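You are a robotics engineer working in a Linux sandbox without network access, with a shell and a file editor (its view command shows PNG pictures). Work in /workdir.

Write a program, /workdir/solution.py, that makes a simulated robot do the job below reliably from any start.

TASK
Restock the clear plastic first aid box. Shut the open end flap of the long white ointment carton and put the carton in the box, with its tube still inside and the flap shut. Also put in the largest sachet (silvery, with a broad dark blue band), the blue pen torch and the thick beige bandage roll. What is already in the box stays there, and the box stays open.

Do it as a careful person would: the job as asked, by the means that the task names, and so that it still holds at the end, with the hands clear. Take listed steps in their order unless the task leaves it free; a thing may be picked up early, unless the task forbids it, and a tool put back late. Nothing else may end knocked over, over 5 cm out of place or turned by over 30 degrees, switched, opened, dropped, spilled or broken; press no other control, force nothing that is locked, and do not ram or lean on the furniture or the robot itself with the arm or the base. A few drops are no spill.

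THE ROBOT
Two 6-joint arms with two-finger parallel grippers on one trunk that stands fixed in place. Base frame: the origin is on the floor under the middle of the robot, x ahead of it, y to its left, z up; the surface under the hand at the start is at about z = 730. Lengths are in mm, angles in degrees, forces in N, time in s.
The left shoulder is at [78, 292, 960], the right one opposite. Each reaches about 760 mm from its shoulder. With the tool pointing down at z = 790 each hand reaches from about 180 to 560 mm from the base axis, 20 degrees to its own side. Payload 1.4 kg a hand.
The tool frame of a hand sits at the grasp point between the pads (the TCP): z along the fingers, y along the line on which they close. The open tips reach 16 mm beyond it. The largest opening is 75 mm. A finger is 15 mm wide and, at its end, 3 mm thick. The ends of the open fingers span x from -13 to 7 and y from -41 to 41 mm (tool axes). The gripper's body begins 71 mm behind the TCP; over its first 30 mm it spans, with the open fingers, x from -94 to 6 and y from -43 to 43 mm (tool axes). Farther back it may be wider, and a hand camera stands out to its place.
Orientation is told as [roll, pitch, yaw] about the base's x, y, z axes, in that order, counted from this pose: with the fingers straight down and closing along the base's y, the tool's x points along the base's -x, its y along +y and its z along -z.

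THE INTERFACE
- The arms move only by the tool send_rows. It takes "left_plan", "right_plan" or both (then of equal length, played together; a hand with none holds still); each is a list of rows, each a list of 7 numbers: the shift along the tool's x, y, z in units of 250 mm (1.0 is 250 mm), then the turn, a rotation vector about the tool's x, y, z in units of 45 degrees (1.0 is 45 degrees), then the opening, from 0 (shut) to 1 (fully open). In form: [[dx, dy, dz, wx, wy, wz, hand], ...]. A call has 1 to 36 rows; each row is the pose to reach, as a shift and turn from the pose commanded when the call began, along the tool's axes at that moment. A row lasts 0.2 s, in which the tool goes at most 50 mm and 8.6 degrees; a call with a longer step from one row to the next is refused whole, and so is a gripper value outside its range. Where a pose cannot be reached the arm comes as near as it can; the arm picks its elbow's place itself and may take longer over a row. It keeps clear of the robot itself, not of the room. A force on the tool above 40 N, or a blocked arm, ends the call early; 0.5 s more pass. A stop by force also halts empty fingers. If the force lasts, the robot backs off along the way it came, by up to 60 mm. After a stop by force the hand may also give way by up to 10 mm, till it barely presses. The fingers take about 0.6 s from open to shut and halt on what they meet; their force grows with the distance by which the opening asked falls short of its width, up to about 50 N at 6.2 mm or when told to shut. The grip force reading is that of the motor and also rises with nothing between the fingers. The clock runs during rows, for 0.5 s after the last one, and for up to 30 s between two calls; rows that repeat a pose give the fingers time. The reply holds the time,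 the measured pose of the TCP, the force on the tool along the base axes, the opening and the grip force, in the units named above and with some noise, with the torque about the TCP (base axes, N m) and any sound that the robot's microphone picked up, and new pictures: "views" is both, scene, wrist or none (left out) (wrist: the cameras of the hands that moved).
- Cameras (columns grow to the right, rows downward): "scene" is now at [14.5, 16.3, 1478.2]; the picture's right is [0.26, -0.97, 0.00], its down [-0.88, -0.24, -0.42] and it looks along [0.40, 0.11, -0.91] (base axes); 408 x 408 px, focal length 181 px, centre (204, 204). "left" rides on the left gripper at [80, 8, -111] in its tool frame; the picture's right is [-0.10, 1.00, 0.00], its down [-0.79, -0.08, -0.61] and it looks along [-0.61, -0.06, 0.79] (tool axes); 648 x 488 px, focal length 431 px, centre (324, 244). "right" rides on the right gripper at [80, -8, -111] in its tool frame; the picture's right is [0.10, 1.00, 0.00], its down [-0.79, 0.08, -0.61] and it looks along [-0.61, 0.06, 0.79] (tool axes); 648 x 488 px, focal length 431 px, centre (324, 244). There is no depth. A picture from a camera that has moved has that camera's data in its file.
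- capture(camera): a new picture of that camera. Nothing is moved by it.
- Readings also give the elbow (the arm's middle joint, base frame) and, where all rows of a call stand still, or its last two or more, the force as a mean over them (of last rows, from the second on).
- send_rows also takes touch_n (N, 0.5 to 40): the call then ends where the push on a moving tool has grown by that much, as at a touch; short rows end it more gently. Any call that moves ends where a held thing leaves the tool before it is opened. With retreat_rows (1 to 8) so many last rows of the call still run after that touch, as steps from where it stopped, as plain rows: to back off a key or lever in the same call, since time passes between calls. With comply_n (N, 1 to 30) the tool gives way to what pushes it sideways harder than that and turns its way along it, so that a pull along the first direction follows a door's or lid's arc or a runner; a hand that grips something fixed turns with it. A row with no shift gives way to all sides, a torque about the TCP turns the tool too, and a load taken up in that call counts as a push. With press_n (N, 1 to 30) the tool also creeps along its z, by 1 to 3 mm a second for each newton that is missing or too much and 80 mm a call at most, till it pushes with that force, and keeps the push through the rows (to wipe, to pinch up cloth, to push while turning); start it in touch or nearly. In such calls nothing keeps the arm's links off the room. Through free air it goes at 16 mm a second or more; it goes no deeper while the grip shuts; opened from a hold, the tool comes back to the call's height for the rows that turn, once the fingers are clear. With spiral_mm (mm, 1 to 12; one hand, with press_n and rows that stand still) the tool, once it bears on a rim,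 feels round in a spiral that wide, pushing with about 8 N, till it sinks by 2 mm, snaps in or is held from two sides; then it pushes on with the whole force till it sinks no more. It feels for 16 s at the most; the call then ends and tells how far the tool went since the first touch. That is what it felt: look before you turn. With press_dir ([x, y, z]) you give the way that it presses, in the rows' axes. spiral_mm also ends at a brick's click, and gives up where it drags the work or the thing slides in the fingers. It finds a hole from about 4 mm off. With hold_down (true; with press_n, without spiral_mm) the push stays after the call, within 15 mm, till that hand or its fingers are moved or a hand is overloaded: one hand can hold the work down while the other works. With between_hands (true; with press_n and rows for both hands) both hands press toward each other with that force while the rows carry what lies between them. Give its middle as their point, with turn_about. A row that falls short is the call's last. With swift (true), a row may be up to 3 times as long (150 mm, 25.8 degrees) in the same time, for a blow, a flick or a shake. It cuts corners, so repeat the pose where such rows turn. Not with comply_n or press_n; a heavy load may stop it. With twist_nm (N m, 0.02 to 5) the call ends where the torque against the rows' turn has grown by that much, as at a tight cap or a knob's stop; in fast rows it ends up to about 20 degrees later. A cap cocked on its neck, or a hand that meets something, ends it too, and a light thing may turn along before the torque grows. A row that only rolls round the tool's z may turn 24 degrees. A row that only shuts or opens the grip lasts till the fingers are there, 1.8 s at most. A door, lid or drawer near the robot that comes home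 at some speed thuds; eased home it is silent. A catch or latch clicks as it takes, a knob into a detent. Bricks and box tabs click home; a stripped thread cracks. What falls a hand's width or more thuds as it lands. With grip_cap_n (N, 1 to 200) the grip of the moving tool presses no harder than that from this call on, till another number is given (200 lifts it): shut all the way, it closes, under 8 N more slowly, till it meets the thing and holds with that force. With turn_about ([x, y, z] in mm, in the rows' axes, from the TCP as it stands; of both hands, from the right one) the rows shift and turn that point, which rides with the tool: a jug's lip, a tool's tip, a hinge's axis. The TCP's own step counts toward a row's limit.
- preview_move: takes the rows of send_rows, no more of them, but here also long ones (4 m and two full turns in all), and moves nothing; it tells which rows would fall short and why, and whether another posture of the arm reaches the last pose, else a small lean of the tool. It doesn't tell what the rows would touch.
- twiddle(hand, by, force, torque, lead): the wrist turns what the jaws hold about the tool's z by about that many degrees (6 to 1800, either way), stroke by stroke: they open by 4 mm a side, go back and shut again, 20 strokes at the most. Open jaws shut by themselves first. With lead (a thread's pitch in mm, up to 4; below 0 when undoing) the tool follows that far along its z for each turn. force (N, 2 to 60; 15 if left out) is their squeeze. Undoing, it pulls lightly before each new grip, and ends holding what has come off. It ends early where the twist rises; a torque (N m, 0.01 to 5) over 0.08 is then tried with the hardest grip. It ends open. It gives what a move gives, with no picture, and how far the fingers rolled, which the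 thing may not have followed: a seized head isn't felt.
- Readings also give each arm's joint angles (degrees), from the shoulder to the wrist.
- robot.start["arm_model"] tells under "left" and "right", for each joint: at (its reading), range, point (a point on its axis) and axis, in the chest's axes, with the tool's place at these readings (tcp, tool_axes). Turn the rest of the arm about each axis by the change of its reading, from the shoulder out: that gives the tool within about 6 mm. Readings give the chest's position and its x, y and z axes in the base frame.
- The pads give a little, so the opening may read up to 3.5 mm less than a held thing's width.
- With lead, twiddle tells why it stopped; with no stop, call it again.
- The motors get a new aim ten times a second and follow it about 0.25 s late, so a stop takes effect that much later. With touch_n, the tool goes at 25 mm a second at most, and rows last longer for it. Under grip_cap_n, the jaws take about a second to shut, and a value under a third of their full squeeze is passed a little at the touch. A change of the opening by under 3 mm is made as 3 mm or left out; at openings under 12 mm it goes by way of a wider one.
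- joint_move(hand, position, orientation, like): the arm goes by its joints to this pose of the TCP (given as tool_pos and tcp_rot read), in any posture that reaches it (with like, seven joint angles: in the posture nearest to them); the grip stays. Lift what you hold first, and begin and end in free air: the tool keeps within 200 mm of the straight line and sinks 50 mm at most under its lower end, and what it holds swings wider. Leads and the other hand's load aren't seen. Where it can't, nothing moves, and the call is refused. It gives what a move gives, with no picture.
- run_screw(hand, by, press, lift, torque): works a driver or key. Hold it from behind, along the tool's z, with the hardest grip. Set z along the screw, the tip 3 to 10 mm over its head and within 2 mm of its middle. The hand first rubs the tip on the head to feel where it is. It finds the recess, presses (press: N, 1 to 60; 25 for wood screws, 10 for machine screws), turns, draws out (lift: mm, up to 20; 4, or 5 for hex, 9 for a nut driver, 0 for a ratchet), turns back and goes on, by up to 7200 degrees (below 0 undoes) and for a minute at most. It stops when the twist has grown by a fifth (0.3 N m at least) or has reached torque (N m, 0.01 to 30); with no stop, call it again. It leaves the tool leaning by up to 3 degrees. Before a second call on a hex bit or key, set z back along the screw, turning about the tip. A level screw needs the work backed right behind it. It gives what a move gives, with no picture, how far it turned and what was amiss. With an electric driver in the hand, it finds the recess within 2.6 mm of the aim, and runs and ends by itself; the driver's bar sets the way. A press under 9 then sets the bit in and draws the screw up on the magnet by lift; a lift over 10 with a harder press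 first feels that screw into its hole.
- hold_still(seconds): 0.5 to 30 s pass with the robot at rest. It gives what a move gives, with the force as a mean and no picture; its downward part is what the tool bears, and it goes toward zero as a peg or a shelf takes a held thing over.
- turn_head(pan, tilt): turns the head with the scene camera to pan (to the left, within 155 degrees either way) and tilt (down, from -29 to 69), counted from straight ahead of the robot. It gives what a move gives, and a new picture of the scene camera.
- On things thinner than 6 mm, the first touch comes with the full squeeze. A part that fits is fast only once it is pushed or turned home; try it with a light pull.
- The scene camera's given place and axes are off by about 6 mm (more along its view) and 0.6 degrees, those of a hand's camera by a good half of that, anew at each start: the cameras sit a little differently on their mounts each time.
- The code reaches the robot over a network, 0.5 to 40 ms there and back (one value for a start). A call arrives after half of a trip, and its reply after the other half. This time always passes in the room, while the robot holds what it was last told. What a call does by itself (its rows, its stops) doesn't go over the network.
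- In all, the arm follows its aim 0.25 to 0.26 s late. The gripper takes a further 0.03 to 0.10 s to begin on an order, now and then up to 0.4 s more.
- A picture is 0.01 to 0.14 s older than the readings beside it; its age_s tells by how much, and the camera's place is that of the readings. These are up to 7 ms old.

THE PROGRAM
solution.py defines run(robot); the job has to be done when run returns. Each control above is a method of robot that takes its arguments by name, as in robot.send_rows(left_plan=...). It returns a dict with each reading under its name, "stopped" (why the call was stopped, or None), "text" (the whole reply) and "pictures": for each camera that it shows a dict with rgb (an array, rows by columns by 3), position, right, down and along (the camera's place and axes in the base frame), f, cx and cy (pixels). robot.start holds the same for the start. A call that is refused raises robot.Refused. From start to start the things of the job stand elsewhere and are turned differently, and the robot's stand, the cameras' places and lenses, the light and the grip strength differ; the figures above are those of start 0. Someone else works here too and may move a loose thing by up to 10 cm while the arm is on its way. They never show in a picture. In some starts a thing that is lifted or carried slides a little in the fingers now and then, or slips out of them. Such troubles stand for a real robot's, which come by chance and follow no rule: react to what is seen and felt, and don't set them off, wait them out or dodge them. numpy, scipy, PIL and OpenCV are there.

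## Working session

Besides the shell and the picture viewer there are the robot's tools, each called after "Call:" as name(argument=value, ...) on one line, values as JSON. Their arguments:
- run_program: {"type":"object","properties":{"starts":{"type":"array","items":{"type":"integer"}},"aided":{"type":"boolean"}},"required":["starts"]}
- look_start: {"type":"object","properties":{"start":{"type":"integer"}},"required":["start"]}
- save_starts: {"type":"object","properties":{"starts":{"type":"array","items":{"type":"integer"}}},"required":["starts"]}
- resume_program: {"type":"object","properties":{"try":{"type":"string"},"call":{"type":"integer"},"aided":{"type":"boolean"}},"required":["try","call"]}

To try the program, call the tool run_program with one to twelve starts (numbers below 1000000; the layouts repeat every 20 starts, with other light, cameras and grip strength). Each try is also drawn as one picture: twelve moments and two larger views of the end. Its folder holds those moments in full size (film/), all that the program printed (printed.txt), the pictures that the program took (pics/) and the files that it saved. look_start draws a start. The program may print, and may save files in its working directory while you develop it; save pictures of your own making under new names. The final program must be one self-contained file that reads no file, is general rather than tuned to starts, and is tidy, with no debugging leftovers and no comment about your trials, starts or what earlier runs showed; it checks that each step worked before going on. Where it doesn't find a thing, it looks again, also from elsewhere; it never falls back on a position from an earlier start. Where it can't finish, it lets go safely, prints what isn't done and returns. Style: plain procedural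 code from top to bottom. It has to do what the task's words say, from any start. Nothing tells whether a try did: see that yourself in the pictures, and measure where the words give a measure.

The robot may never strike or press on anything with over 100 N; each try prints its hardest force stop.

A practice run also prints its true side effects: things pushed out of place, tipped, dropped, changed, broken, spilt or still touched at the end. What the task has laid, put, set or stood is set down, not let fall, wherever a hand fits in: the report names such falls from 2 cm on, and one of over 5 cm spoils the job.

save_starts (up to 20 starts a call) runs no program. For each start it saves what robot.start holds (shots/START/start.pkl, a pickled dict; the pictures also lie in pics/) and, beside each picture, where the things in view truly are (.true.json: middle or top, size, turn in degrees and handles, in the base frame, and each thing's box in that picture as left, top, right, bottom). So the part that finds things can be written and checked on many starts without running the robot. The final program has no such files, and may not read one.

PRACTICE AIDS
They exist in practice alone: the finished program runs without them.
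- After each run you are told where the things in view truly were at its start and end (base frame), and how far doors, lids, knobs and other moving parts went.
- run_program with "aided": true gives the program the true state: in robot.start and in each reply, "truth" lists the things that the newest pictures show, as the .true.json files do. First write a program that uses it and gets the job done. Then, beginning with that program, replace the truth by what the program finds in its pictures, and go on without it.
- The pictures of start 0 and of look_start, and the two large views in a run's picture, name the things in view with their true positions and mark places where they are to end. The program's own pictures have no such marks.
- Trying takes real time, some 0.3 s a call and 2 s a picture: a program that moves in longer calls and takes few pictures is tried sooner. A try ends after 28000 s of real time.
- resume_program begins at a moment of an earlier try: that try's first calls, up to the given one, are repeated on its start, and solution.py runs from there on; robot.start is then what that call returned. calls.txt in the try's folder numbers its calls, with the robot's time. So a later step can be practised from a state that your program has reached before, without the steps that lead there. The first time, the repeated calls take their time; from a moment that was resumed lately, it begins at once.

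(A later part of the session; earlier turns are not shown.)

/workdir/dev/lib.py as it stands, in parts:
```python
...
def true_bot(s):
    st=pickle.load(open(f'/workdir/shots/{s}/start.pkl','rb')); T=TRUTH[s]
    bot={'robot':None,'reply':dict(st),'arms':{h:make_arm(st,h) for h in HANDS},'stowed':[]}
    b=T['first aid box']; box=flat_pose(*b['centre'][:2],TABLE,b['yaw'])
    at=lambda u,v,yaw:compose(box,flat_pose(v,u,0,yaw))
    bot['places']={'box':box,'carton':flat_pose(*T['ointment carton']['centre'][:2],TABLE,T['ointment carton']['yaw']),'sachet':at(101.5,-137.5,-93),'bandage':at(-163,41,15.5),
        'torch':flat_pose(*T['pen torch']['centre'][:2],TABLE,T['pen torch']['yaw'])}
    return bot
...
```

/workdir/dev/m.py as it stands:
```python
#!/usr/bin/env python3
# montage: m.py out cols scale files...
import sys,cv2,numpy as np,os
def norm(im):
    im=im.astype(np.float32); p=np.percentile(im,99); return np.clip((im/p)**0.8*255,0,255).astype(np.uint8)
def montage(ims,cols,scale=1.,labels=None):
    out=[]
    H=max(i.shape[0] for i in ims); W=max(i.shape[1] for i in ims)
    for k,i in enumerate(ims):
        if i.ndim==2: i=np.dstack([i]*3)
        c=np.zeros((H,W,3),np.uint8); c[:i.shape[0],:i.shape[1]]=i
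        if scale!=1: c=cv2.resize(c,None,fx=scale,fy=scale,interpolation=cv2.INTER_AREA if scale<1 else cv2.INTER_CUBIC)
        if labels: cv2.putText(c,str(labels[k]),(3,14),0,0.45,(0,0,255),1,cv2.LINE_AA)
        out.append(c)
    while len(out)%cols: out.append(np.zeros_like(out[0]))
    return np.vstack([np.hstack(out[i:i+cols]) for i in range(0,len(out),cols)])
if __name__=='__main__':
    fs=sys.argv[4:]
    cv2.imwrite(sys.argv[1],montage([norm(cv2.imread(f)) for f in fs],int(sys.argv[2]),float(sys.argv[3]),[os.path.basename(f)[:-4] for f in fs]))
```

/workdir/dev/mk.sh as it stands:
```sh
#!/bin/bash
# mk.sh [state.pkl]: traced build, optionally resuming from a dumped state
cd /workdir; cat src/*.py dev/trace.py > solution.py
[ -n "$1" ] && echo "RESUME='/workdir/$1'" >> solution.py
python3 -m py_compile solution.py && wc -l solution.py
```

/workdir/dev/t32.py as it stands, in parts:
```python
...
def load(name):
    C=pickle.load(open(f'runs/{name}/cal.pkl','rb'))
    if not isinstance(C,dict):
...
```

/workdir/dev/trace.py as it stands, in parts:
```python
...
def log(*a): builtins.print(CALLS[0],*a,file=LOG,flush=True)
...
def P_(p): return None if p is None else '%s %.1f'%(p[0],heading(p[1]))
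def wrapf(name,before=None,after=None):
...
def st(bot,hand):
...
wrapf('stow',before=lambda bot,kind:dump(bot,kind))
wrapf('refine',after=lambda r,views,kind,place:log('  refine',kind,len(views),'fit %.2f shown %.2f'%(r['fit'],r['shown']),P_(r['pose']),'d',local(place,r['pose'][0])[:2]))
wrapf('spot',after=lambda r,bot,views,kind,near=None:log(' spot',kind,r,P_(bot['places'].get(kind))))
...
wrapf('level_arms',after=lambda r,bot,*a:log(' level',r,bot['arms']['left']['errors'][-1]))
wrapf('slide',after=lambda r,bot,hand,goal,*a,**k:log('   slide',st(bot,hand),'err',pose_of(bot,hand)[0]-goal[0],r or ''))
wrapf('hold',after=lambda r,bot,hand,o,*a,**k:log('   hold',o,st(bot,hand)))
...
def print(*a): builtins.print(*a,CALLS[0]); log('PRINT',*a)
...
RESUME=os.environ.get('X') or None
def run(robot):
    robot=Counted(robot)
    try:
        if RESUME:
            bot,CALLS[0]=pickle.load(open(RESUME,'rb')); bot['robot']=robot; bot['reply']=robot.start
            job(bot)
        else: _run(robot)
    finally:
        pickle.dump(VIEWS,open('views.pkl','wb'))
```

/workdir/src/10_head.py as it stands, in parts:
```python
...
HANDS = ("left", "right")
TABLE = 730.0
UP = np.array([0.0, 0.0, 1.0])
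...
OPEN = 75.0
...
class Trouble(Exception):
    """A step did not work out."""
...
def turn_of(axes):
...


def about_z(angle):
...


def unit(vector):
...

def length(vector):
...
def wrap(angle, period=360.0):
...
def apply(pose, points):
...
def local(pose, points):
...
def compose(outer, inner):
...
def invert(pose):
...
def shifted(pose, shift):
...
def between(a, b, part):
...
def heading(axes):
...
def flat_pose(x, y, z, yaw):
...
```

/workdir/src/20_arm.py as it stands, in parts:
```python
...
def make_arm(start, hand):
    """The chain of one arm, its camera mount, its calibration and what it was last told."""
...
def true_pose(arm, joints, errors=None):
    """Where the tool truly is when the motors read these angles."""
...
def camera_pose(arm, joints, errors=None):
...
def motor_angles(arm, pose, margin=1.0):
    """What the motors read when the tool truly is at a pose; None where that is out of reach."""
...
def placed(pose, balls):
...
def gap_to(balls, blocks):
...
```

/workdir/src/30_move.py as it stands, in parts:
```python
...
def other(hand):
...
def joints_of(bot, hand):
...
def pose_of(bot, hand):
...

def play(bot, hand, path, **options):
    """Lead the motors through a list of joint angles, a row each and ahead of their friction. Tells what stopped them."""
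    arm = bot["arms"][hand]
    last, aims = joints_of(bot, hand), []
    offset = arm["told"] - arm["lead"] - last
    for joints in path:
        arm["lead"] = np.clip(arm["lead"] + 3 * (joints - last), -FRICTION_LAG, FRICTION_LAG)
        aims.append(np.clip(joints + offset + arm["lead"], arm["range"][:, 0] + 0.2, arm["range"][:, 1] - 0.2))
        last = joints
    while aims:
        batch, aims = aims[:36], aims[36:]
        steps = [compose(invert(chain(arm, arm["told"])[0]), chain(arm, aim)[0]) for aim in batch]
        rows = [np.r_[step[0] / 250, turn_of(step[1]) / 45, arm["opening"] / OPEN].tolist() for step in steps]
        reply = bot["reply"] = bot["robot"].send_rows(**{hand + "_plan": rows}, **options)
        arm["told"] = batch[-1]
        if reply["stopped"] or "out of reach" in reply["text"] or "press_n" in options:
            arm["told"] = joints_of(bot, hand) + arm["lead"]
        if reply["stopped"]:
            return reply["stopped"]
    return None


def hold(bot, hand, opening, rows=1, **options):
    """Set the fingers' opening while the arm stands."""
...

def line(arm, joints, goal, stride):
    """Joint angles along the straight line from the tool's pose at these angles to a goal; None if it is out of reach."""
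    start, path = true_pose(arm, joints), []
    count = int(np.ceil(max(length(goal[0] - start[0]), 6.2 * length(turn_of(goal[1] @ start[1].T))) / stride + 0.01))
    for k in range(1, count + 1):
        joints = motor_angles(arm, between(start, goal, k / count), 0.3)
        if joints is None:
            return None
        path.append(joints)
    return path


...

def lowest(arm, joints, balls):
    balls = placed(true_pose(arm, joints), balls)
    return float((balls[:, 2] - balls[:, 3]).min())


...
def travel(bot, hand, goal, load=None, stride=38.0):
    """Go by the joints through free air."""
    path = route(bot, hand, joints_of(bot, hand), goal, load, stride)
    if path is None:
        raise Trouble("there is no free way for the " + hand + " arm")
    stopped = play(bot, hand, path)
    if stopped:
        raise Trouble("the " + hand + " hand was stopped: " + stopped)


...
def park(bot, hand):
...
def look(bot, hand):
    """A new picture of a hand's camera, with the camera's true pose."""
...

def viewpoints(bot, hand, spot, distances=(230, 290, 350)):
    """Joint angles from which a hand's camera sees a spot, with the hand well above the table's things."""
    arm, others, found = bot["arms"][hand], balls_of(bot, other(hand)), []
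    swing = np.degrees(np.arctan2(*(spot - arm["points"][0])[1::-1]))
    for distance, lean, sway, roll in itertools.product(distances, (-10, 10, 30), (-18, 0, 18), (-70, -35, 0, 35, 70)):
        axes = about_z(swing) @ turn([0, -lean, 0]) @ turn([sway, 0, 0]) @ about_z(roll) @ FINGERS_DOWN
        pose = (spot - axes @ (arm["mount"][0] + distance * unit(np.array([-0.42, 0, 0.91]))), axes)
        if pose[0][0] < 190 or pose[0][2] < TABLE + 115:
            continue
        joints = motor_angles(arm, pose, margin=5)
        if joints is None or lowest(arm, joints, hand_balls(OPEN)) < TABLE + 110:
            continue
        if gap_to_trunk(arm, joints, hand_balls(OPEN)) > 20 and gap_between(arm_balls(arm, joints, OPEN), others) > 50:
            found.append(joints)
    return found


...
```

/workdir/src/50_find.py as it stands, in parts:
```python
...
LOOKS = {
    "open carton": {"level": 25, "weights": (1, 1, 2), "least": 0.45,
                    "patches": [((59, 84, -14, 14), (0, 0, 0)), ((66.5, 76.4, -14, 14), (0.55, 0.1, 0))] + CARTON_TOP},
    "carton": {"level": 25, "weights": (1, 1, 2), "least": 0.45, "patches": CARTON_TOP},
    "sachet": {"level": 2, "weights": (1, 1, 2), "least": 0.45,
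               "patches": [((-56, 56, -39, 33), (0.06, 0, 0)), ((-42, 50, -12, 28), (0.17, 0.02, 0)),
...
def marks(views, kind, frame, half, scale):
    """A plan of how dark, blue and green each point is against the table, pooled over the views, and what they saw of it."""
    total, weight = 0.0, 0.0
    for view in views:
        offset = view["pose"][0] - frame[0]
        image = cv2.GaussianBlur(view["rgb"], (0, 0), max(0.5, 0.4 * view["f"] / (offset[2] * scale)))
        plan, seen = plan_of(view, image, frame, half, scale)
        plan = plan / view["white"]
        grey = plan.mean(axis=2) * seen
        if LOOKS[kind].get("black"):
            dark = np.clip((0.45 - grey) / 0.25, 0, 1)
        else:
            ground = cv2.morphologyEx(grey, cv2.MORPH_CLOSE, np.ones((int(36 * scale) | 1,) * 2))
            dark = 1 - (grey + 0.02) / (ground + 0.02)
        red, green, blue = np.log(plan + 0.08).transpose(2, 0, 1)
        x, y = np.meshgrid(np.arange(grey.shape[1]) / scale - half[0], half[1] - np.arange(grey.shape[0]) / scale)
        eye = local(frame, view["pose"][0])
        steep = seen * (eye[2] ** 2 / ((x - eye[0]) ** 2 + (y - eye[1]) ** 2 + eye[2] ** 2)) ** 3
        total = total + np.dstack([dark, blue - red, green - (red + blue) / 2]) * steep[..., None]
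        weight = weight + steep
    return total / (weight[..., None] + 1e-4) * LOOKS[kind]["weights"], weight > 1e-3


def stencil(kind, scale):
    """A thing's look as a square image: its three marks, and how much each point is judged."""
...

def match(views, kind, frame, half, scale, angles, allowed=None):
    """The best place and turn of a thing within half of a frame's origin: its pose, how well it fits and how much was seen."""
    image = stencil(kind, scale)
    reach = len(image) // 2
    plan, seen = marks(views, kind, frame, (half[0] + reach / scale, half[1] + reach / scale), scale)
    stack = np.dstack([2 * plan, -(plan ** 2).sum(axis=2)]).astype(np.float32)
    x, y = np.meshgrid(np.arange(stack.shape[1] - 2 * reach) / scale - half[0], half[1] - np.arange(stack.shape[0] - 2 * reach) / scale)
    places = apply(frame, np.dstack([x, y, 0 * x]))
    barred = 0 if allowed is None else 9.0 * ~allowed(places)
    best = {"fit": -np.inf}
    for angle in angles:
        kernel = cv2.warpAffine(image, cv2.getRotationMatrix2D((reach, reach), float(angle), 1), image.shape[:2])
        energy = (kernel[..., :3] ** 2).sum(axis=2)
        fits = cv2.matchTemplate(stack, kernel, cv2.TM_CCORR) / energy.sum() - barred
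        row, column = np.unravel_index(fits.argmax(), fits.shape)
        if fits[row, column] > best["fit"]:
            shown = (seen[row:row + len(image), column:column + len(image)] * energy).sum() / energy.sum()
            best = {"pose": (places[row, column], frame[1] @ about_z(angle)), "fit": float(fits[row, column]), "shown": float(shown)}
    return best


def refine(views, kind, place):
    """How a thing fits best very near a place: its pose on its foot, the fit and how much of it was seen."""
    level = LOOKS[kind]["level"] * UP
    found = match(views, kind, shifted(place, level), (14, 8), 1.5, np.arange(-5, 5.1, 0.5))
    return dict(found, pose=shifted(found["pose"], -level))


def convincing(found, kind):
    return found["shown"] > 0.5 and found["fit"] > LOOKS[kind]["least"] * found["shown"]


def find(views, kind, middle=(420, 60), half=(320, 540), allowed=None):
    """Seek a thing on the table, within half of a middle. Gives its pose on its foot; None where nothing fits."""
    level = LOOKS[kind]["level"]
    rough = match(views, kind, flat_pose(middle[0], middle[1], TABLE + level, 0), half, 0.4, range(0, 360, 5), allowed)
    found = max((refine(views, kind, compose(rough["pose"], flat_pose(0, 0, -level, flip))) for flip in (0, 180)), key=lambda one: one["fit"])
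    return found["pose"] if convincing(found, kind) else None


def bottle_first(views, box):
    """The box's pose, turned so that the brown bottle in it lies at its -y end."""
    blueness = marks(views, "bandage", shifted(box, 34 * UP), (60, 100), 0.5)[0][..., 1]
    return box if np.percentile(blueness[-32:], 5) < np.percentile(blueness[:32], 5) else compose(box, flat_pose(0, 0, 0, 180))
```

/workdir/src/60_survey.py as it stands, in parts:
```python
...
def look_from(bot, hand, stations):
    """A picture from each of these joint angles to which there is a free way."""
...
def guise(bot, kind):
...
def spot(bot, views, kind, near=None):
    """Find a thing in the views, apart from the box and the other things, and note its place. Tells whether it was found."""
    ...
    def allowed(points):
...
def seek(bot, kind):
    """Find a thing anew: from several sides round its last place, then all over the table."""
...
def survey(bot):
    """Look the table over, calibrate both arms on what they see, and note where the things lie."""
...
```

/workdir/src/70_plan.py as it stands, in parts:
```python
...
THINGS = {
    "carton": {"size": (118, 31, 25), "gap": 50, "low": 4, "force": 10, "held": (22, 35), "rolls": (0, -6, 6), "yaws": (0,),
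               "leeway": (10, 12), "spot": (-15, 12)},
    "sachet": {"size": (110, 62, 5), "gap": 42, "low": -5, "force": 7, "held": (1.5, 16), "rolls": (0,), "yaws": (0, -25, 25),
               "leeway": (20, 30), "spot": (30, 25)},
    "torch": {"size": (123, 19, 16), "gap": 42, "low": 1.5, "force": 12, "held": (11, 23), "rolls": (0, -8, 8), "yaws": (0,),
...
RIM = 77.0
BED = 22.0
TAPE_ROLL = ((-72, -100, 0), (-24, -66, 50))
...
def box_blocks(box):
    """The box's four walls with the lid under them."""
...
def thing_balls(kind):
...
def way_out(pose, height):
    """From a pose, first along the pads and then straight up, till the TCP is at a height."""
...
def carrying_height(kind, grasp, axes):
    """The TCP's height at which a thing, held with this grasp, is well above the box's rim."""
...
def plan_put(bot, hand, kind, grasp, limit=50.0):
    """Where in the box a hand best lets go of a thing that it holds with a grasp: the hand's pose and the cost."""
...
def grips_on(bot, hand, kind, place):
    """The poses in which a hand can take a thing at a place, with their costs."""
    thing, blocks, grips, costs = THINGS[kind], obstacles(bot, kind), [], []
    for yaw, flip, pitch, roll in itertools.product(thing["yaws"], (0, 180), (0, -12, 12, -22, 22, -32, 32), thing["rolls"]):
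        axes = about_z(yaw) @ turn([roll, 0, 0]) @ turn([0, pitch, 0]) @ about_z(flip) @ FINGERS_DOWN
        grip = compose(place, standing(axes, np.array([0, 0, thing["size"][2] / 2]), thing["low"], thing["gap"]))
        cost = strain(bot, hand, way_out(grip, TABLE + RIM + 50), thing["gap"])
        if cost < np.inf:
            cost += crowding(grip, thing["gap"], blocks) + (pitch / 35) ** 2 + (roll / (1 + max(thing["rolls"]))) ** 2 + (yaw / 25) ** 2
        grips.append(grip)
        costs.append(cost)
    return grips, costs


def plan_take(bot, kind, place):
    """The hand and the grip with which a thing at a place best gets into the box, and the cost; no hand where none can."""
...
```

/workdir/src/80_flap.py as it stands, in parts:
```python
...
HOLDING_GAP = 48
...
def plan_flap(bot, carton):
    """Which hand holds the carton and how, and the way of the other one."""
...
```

```bash
cd /workdir && cat >> dev/lib.py <<'E'
def load_views(run):
    V=pickle.load(open(f'/workdir/runs/{run}/views.pkl','rb')); fs=[f for f in sorted(glob.glob(f'/workdir/runs/{run}/pics/*.png')) if not os.path.basename(f).startswith('000')]
    fs.sort(key=lambda f:int(os.path.basename(f).split('_')[0])); fs=fs[len(fs)-len(V):]
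    for v,f in zip(V,fs): v['rgb']=cv2.imread(f)[...,::-1].copy(); v['free']=cv2.imdecode(v['free'],0); v['file']=f
    return V
E
python3 - <<'E'
p='/workdir/src/50_find.py'; s=open(p).read()
s=s.replace('''image = cv2.GaussianBlur(view["rgb"], (0, 0), max(0.5, 0.4 * view["f"] / (offset[2] * scale)))''','''image = cv2.GaussianBlur(view["rgb"], (0, 0), view["f"] / offset[2])''')
a=s.index('def match('); b=s.index('def refine(')
s=s[:a]+'''def match(views, kind, frame, half, scale, angles, allowed=None):
    """The best place and turn of a thing within half of a frame's origin: its pose, and how well the part in sight fits."""
    image = stencil(kind, scale)
    reach = len(image) // 2
    plan, seen = marks(views, kind, frame, (half[0] + reach / scale, half[1] + reach / scale), scale)
    stack = np.dstack([2 * plan, -(plan ** 2).sum(axis=2)]).astype(np.float32)
    x, y = np.meshgrid(np.arange(stack.shape[1] - 2 * reach) / scale - half[0], half[1] - np.arange(stack.shape[0] - 2 * reach) / scale)
    places = apply(frame, np.dstack([x, y, 0 * x]))
    barred = 0 if allowed is None else 9.0 * ~allowed(places)
    best = (None, -np.inf)
    for angle in angles:
        kernel = cv2.warpAffine(image, cv2.getRotationMatrix2D((reach, reach), float(angle), 1), image.shape[:2])
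        energy = (kernel[..., :3] ** 2).sum(axis=2)
        in_sight = cv2.matchTemplate(seen.astype(np.float32), energy, cv2.TM_CCORR)
        fits = cv2.matchTemplate(stack, kernel, cv2.TM_CCORR) / np.maximum(in_sight, 0.7 * energy.sum()) - barred
        row, column = np.unravel_index(fits.argmax(), fits.shape)
        if fits[row, column] > best[1]:
            best = ((places[row, column], frame[1] @ about_z(angle)), float(fits[row, column]))
    return best


def refine(views, kind, place):
    """A thing's pose on its foot, very near a place or that place end for end, and how well it fits there."""
    level = LOOKS[kind]["level"]
    frames = [compose(place, flat_pose(0, 0, level, flip)) for flip in (0, 180)]
    pose, fit = max((match(views, kind, frame, (14, 8), 1.5, np.arange(-5, 5.1, 0.5)) for frame in frames), key=lambda one: one[1])
    return shifted(pose, -level * UP), fit


def find(views, kind, middle=(420, 60), half=(320, 540), allowed=None):
    """Seek a thing on the table, within half of a middle. Gives its pose on its foot; None where nothing fits."""
    level = LOOKS[kind]["level"]
    rough = match(views, kind, flat_pose(middle[0], middle[1], TABLE + level, 0), half, 0.4, range(0, 360, 5), allowed)[0]
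    pose, fit = refine(views, kind, shifted(rough, -level * UP))
    return pose if fit > LOOKS[kind]["least"] else None


'''+s[s.index('def bottle_first('):]
open(p,'w').write(s)
E
cat > dev/t33.py <<'E'
exec(open('dev/lib.py').read())
V=load_views('015_start0'); T=true_bot(0)['places']
ims=[]
for v in V[24:]:
    k=[k for k in THINGS if k not in v['stowed']][0]; g='open carton' if k=='carton' and not v['shut'] else k
    p,f=refine([v],g,T[k]); print(v['call'],g,'%.2f'%f,local(T[k],p[0])[:2],'%.1f'%wrap(heading(p[1])-heading(T[k][1]),180),'eye',local(T[k],v['pose'][0]))
    m,_=marks([v],g,shifted(T[k],LOOKS[g]['level']*UP),(100,45),1.5); ims.append(np.clip(128+m*160,0,255).astype(np.uint8))
cv2.imwrite('dev/a.png',montage(ims,5,1,[v['call'] for v in V[24:]]))
E
python3 dev/t33.py
```

```text
53 open carton 0.69 [2.7 1.3] -1.0 eye [ 25.2  14.6 287.6]
57 open carton 0.68 [-4.   0.7] -0.5 eye [  3.9  -7.3 195.2]
60 open carton 0.71 [2.  0.7] -1.0 eye [ 28.6  11.5 290.5]
64 open carton 0.67 [-4.7  1.3] -1.0 eye [  2.5  -7.7 195.2]
67 open carton 0.69 [2.  0.7] -1.0 eye [ 28.8  11.9 290.9]
71 open carton 0.68 [-4.   1.3] -0.5 eye [  3.9  -7.7 195.8]
74 open carton 0.71 [2.  0.7] -1.0 eye [ 26.6  14.  291.9]
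78 open carton 0.67 [-4.   1.3] -0.5 eye [  2.6  -7.2 195. ]
98 carton 0.83 [2. 0.] -0.5 eye [122.  -63.8 254.4]
101 carton 0.83 [3.3 0. ] -0.5 eye [ 84.8  -7.6 170.9]
127 sachet 0.83 [-6.  6.] -1.0 eye [ 80.6 -70.2 332.5]
130 sachet 0.79 [-4.   6.7] -1.0 eye [ 76.4  -1.4 161.8]
141 sachet 0.19 [-2.7 -5.3] -0.5 eye [-150.7 -192.2  250.3]
143 sachet 0.51 [-6.7  8. ] 5.0 eye [ 163.  -280.2  240.6]
145 sachet 0.35 [-5.3  8. ] 2.5 eye [332.2 -27.3 233.2]
147 sachet 0.13 [-6.7  8. ] 2.0 eye [ 76.5 -61.2 330. ]
150 sachet 0.03 [-6.  8.] 2.0 eye [ 46.   37.2 179. ]
173 torch 0.89 [-7.3 -2.7] -0.5 eye [200.9 -47.9 203.1]
177 torch 0.90 [-7.3 -3.3] 0.5 eye [108.3   5.4 131.7]
204 bandage 0.64 [14. -4.] 1.5 eye [-137.7  -80.3  241.1]
206 bandage 0.67 [14.  -3.3] 1.5 eye [-125.7  -77.2  243.1]
209 bandage 0.61 [12. -4.] 1.5 eye [-96.8 -53.2 135.2]
```

View /workdir/dev/a.png

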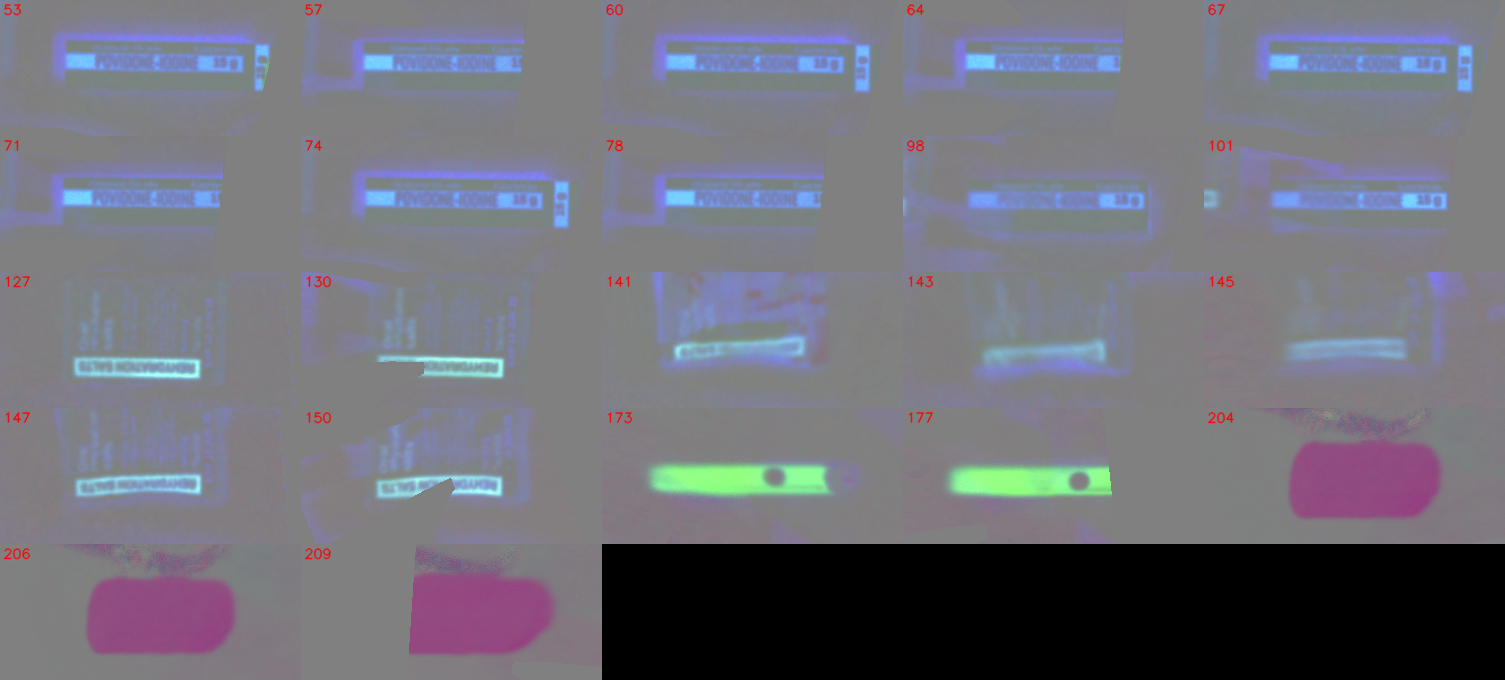

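```bash
cd /workdir && python3 - <<'E'
p='/workdir/src/30_move.py'; s=open(p).read()
s=s.replace('''def play(bot, hand, path, **options):
    """Lead the motors through a list of joint angles, a row each and ahead of their friction. Tells what stopped them."""
    arm = bot["arms"][hand]
    last, aims = joints_of(bot, hand), []
''','''def play(bot, hand, path, last=None):
    """Lead the motors through a list of joint angles, a row each and ahead of their friction. Tells what stopped them.

    The path starts from where the arm is, or else carries on from the last angles of the path before it.
    """
    arm, aims = bot["arms"][hand], []
    last = joints_of(bot, hand) if last is None else last
''')
s=s.replace('''send_rows(**{hand + "_plan": rows}, **options)''','''send_rows(**{hand + "_plan": rows})''')
s=s.replace(''' or "press_n" in options:''',''':''')
a=s.index('def line('); b=s.index('def lowest(')
s=s[:a]+'''def line(arm, joints, goals, stride):
    """Joint angles along straight lines from the tool's pose at these angles through some goals; None if they are out of reach."""
    path = []
    for start, goal in zip([true_pose(arm, joints)] + goals, goals):
        count = int(np.ceil(max(length(goal[0] - start[0]), 6.2 * length(turn_of(goal[1] @ start[1].T))) / stride + 0.01))
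        path += [motor_angles(arm, between(start, goal, k / count), 0.3) for k in range(1, count + 1)]
    return None if any(joints is None for joints in path) else path


def must(stopped):
    if stopped:
        raise Trouble("a hand was stopped: " + stopped)


def slide(bot, hand, goals, stride=15.0, rows=99, until=None):
    """Move the tool straight through some true poses, so many rows a call, till a test of the pose that it should have holds."""
    arm = bot["arms"][hand]
    path = line(arm, joints_of(bot, hand), goals, stride)
    if path is None:
        raise Trouble("a pose is out of reach")
    for k in range(0, len(path), rows):
        must(play(bot, hand, path[k:k + rows], path[k - 1] if k else None))
        if until and until(true_pose(arm, path[k:k + rows][-1])):
            return True
    return False


def settle(bot, hand, goal, within=1.5, stride=15.0):
    """Move straight to a pose in free air and work off what the soft joints leave."""
    for _ in range(4):
        slide(bot, hand, [goal], stride)
        now = pose_of(bot, hand)
        if length(now[0] - goal[0]) < within and length(turn_of(now[1] @ goal[1].T)) < 0.6 * within:
            return


'''+s[b:]
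s=s.replace('''    stopped = play(bot, hand, path)
    if stopped:
        raise Trouble("the " + hand + " hand was stopped: " + stopped)
''','''    must(play(bot, hand, path))
''')
s=s.replace("itertools.product(distances, (-10, 10, 30), (-18, 0, 18), (-70, -35, 0, 35, 70))","itertools.product(distances, leans, (-18, 0, 18), (-70, -35, 0, 35, 70))")
s=s.replace("def viewpoints(bot, hand, spot, distances=(230, 290, 350)):","def viewpoints(bot, hand, spot, distances=(230, 290, 350), leans=(-10, 10, 30)):")
open(p,'w').write(s)
p='/workdir/src/70_plan.py'; s=open(p).read()
s=s.replace('"held": (1.5, 16)','"held": (0, 16)')
open(p,'w').write(s)
E
cat > src/90_job.py <<'E'
# ---------------------------------------------------------------- taking and setting down

def go_above(bot, hand, pose, load=None):
    joints = motor_angles(bot["arms"][hand], pose)
    if joints is None:
        raise Trouble("a pose is out of reach")
    travel(bot, hand, joints, load, 38.0 if load is None else 26.0)


def rise(bot, hand, height=HOVER, stride=15.0):
    """Draw a hand straight out of where it is, as high as the arm allows up to a height. Tells what stopped it."""
    pose, backed, hover = way_out(pose_of(bot, hand), height)
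    ways = [[backed, between(backed, hover, part)] for part in (1, 0.7, 0.4, 0)] + [[between(pose, backed, 0.5)]]
    paths = (line(bot["arms"][hand], joints_of(bot, hand), goals, stride) for goals in ways)
    return play(bot, hand, next(filter(None, paths), [])) if pose[0][2] < height - 5 else None


def lower(bot, hand, goals, lag):
    """Go down through some poses in small steps, till the hand rests on something and so stays above its way by a lag."""
    return slide(bot, hand, goals, 3.0, 2, lambda wanted: pose_of(bot, hand)[0][2] - wanted[0][2] > lag)


def alike(place, known):
    """A place, or the same one end for end, whichever is turned more as the known one."""
    return place if place[1][:, 0] @ known[1][:, 0] > 0 else compose(place, flat_pose(0, 0, 0, 180))


def has_moved(place, known, way, angle):
    return length(place[0] - known[0]) > way or abs(wrap(heading(place[1]) - heading(known[1]))) > angle


def look_down(bot, hand, point):
    """A picture of a point, in a list, from as steeply above as a hand can take it clear of the box's walls."""
    arm, walls = bot["arms"][hand], box_blocks(bot["places"]["box"])
    arm["opening"] = OPEN

    def cost(joints):
        sight = np.linspace(point + 20 * UP, camera_pose(arm, joints)[0], 20)
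        slant = np.degrees(np.arccos(unit(sight[-1] - sight[0])[2]))
        return slant + max(30 - gap_to(np.c_[sight, np.zeros(20)], walls), 0) + np.abs(joints - joints_of(bot, hand)).sum() / 40

    park(bot, other(hand))
    return look_from(bot, hand, sorted(viewpoints(bot, hand, point, (240, 300), (-25, -12, 0, 15, 30)), key=cost)[:1])


def still_there(bot, hand, kind):
    """Look at a thing from above and note its place. Tells whether that is about the same as before."""
    known = bot["places"][kind]
    views = look_down(bot, hand, known[0])
    if not (views and spot(bot, views, kind, known)):
        seek(bot, kind)
        return False
    if guise(bot, kind) != "open carton":
        bot["places"][kind] = alike(bot["places"][kind], known)
    return not has_moved(bot["places"][kind], known, 14, 8)


def reach_for(bot, hand, kind, grip, opening):
    """Bring the open fingers just over a thing, looking on the way. Gives the grip as corrected; None if the thing has moved."""
    on_thing = compose(invert(bot["places"][kind]), grip)
    if not still_there(bot, hand, kind):
        return None
    known = bot["places"][kind]
    _, backed, hover = way_out(compose(known, on_thing), HOVER)
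    bot["arms"][hand]["opening"] = opening
    go_above(bot, hand, hover)
    settle(bot, hand, shifted(backed, 8 * UP), 3.0)
    place, fit = refine([look(bot, hand)], guise(bot, kind), known)
    place = alike(place, known)
    if fit < LOOKS[kind]["least"] or has_moved(place, known, 13, 4.5):
        must(rise(bot, hand))
        return None
    bot["places"][kind] = (apply(place, local(place, known[0]) * [1, 0, 0]), place[1])
    grip, backed, _ = way_out(compose(bot["places"][kind], on_thing), 0)
    settle(bot, hand, backed)
    return grip


def holds(bot, hand, kind):
    least, most = THINGS[kind]["held"]
    return least < bot["reply"][hand + "_width"] < most and bot["reply"][hand + "_finger_force"] > 1.2


def close_on(bot, hand, kind, grip):
    """Go down into a grip and shut the fingers. The sachet is pinched up while they press on it."""
    if kind == "sachet":
        lower(bot, hand, [shifted(grip, -8 * UP)], 5.0)
    else:
        slide(bot, hand, [grip], 8)
        if pose_of(bot, hand)[0][2] - grip[0][2] > 7:
            raise Trouble("the fingers met something beside the " + kind)
    hold(bot, hand, 1.0 if kind == "sachet" else 0.0, grip_cap_n=THINGS[kind]["force"])
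    hold(bot, hand, bot["arms"][hand]["opening"], rows=2)
    if not holds(bot, hand, kind):
        raise Trouble("the fingers missed the " + kind)


def take(bot, hand, kind, grip):
    """Pick a thing up. Gives its pose in the hand; None if it has moved."""
    grip = reach_for(bot, hand, kind, grip, THINGS[kind]["gap"])
    if grip is None:
        return None
    close_on(bot, hand, kind, grip)
    grasp = compose(invert(pose_of(bot, hand)), bot["places"][kind])
    grasp = shifted(grasp, [0, -apply(grasp, [0, 0, THINGS[kind]["size"][2] / 2])[1], 0])
    bot["held"] = (hand, kind, grasp)
    must(rise(bot, hand, carrying_height(kind, grasp, grip[1]), 10))
    return grasp


def release(bot, hand, kind):
    hold(bot, hand, max(THINGS[kind]["gap"] - 8, bot["reply"][hand + "_width"] + 8), rows=3)
    bot["held"] = None
    must(rise(bot, hand))


def set_down(bot, pose):
    """Carry the held thing to where the hand has a pose, lower it till it rests, and let go."""
    hand, kind, grasp = bot["held"]
    _, backed, hover = way_out(pose, carrying_height(kind, grasp, pose[1]))
    go_above(bot, hand, hover, placed(grasp, thing_balls(kind)))
    settle(bot, hand, between(hover, backed, 0.4), 2.0, 10)
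    if not holds(bot, hand, kind):
        raise Trouble("the " + kind + " has slipped")
    lower(bot, hand, [backed, pose], 4.5)
    bot["places"][kind] = compose(pose_of(bot, hand), grasp)
    release(bot, hand, kind)


# ---------------------------------------------------------------- the job

def fold_flap(bot, hand, way):
    """Lead the shut fingers along a way round the flap's hinge and push on till it clicks. Tells whether it did."""
    inward = bot["places"]["carton"][1] @ [-1, 0, 0]
    hold(bot, hand, 0, grip_cap_n=8)
    go_above(bot, hand, way[0])
    settle(bot, hand, way[1])
    clicked = slide(bot, hand, way[2:] + [shifted(way[-1], 20 * inward)], 3.0, 2, lambda _: "click" in bot["reply"]["text"])
    slide(bot, hand, [shifted(way[-1], 6 * UP - 18 * inward)])
    must(rise(bot, hand))
    return clicked


def shut_flap(bot):
    """One hand holds the carton on the table while the other folds its flap in."""
    known = bot["places"]["carton"]
    hand, grip, way = plan_flap(bot, known)
    grip = reach_for(bot, hand, "carton", grip, HOLDING_GAP)
    if grip is None:
        return
    close_on(bot, hand, "carton", grip)
    correction = compose(bot["places"]["carton"], invert(known))
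    bot["flap shut"] = fold_flap(bot, other(hand), [compose(correction, pose) for pose in way])
    release(bot, hand, "carton")


def stow(bot, kind):
    """Take a thing from the table and lay it in the box."""
    hand, grip, _ = plan_take(bot, kind, bot["places"][kind])
    if hand is None:
        raise Trouble("no hand can bring the " + kind + " to the box")
    grasp = take(bot, hand, kind, grip)
    if grasp is None:
        return
    pose = plan_put(bot, hand, kind, grasp)[0]
    if pose is None:
        raise Trouble("the " + kind + " does not fit in as it is held")
    set_down(bot, pose)
    bot["stowed"].append(kind)


def clear_hands(bot):
    """Lay back what is still held, open the fingers and lift both hands."""
    if bot["held"] and holds(bot, *bot["held"][:2]):
        hand, kind, grasp = bot["held"]
        set_down(bot, shifted(compose(bot["places"][kind], invert(grasp)), -3 * UP))
    bot["held"] = None
    for hand in HANDS:
        if bot["arms"][hand]["opening"] < 2:
            hold(bot, hand, bot["reply"][hand + "_width"] + 14, rows=3)
        rise(bot, hand)


def attempt(bot, step, kind, done):
    """Work at a step on a thing till it is done, finding the thing anew after each mishap."""
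    for _ in range(8):
        if done():
            return
        if kind not in bot["places"]:
            seek(bot, kind)
        try:
            step()
        except (Trouble, bot["robot"].Refused) as trouble:
            print("Trying again:", trouble)
            clear_hands(bot)
            seek(bot, kind)


def run(robot):
    bot = {"robot": robot, "reply": robot.start, "arms": {hand: make_arm(robot.start, hand) for hand in HANDS},
           "places": {}, "stowed": [], "flap shut": False, "held": None}
    survey(bot)
    job(bot)


def job(bot):
    attempt(bot, lambda: shut_flap(bot), "carton", lambda: bot["flap shut"])
    for kind in THINGS:
        attempt(bot, lambda: stow(bot, kind), kind, lambda: kind in bot["stowed"])
    look_down(bot, "left", bot["places"]["box"][0])
    for hand in HANDS:
        park(bot, hand)
E
sed -i 's/TABLE + RIM + 50/HOVER/g' src/70_plan.py src/80_flap.py && sed -i 's/^BED = 22.0/HOVER = TABLE + RIM + 50\nBED = 22.0/' src/70_plan.py
python3 - <<'E'
p='/workdir/dev/trace.py'; s=open(p).read()
s=s.replace("""'fit %.2f shown %.2f'%(r['fit'],r['shown']),P_(r['pose']),'d',local(place,r['pose'][0])[:2]))""","""'fit %.2f'%r[1],P_(r[0]),'d',local(place,r[0][0])[:2]))""")
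s=s.replace("""wrapf('slide',after=lambda r,bot,hand,goal,*a,**k:log('   slide',st(bot,hand),'err',pose_of(bot,hand)[0]-goal[0],r or ''))""","""wrapf('play',after=lambda r,bot,hand,path,*a,**k:path and bot['places'] and pose_of(bot,hand)[0][2]<840 and log('   play',len(path),st(bot,hand),'err',pose_of(bot,hand)[0]-true_pose(bot['arms'][hand],path[-1])[0],r or ''))""")
s=s.replace("""    try:
        if RESUME""","""    try:
        if RESUME""").replace("""    finally:
""","""    except Trouble as t: print('GAVE UP',t)
    finally:
""")
open(p,'w').write(s)
E
dev/mk.sh
```

```text
1295 solution.py
```

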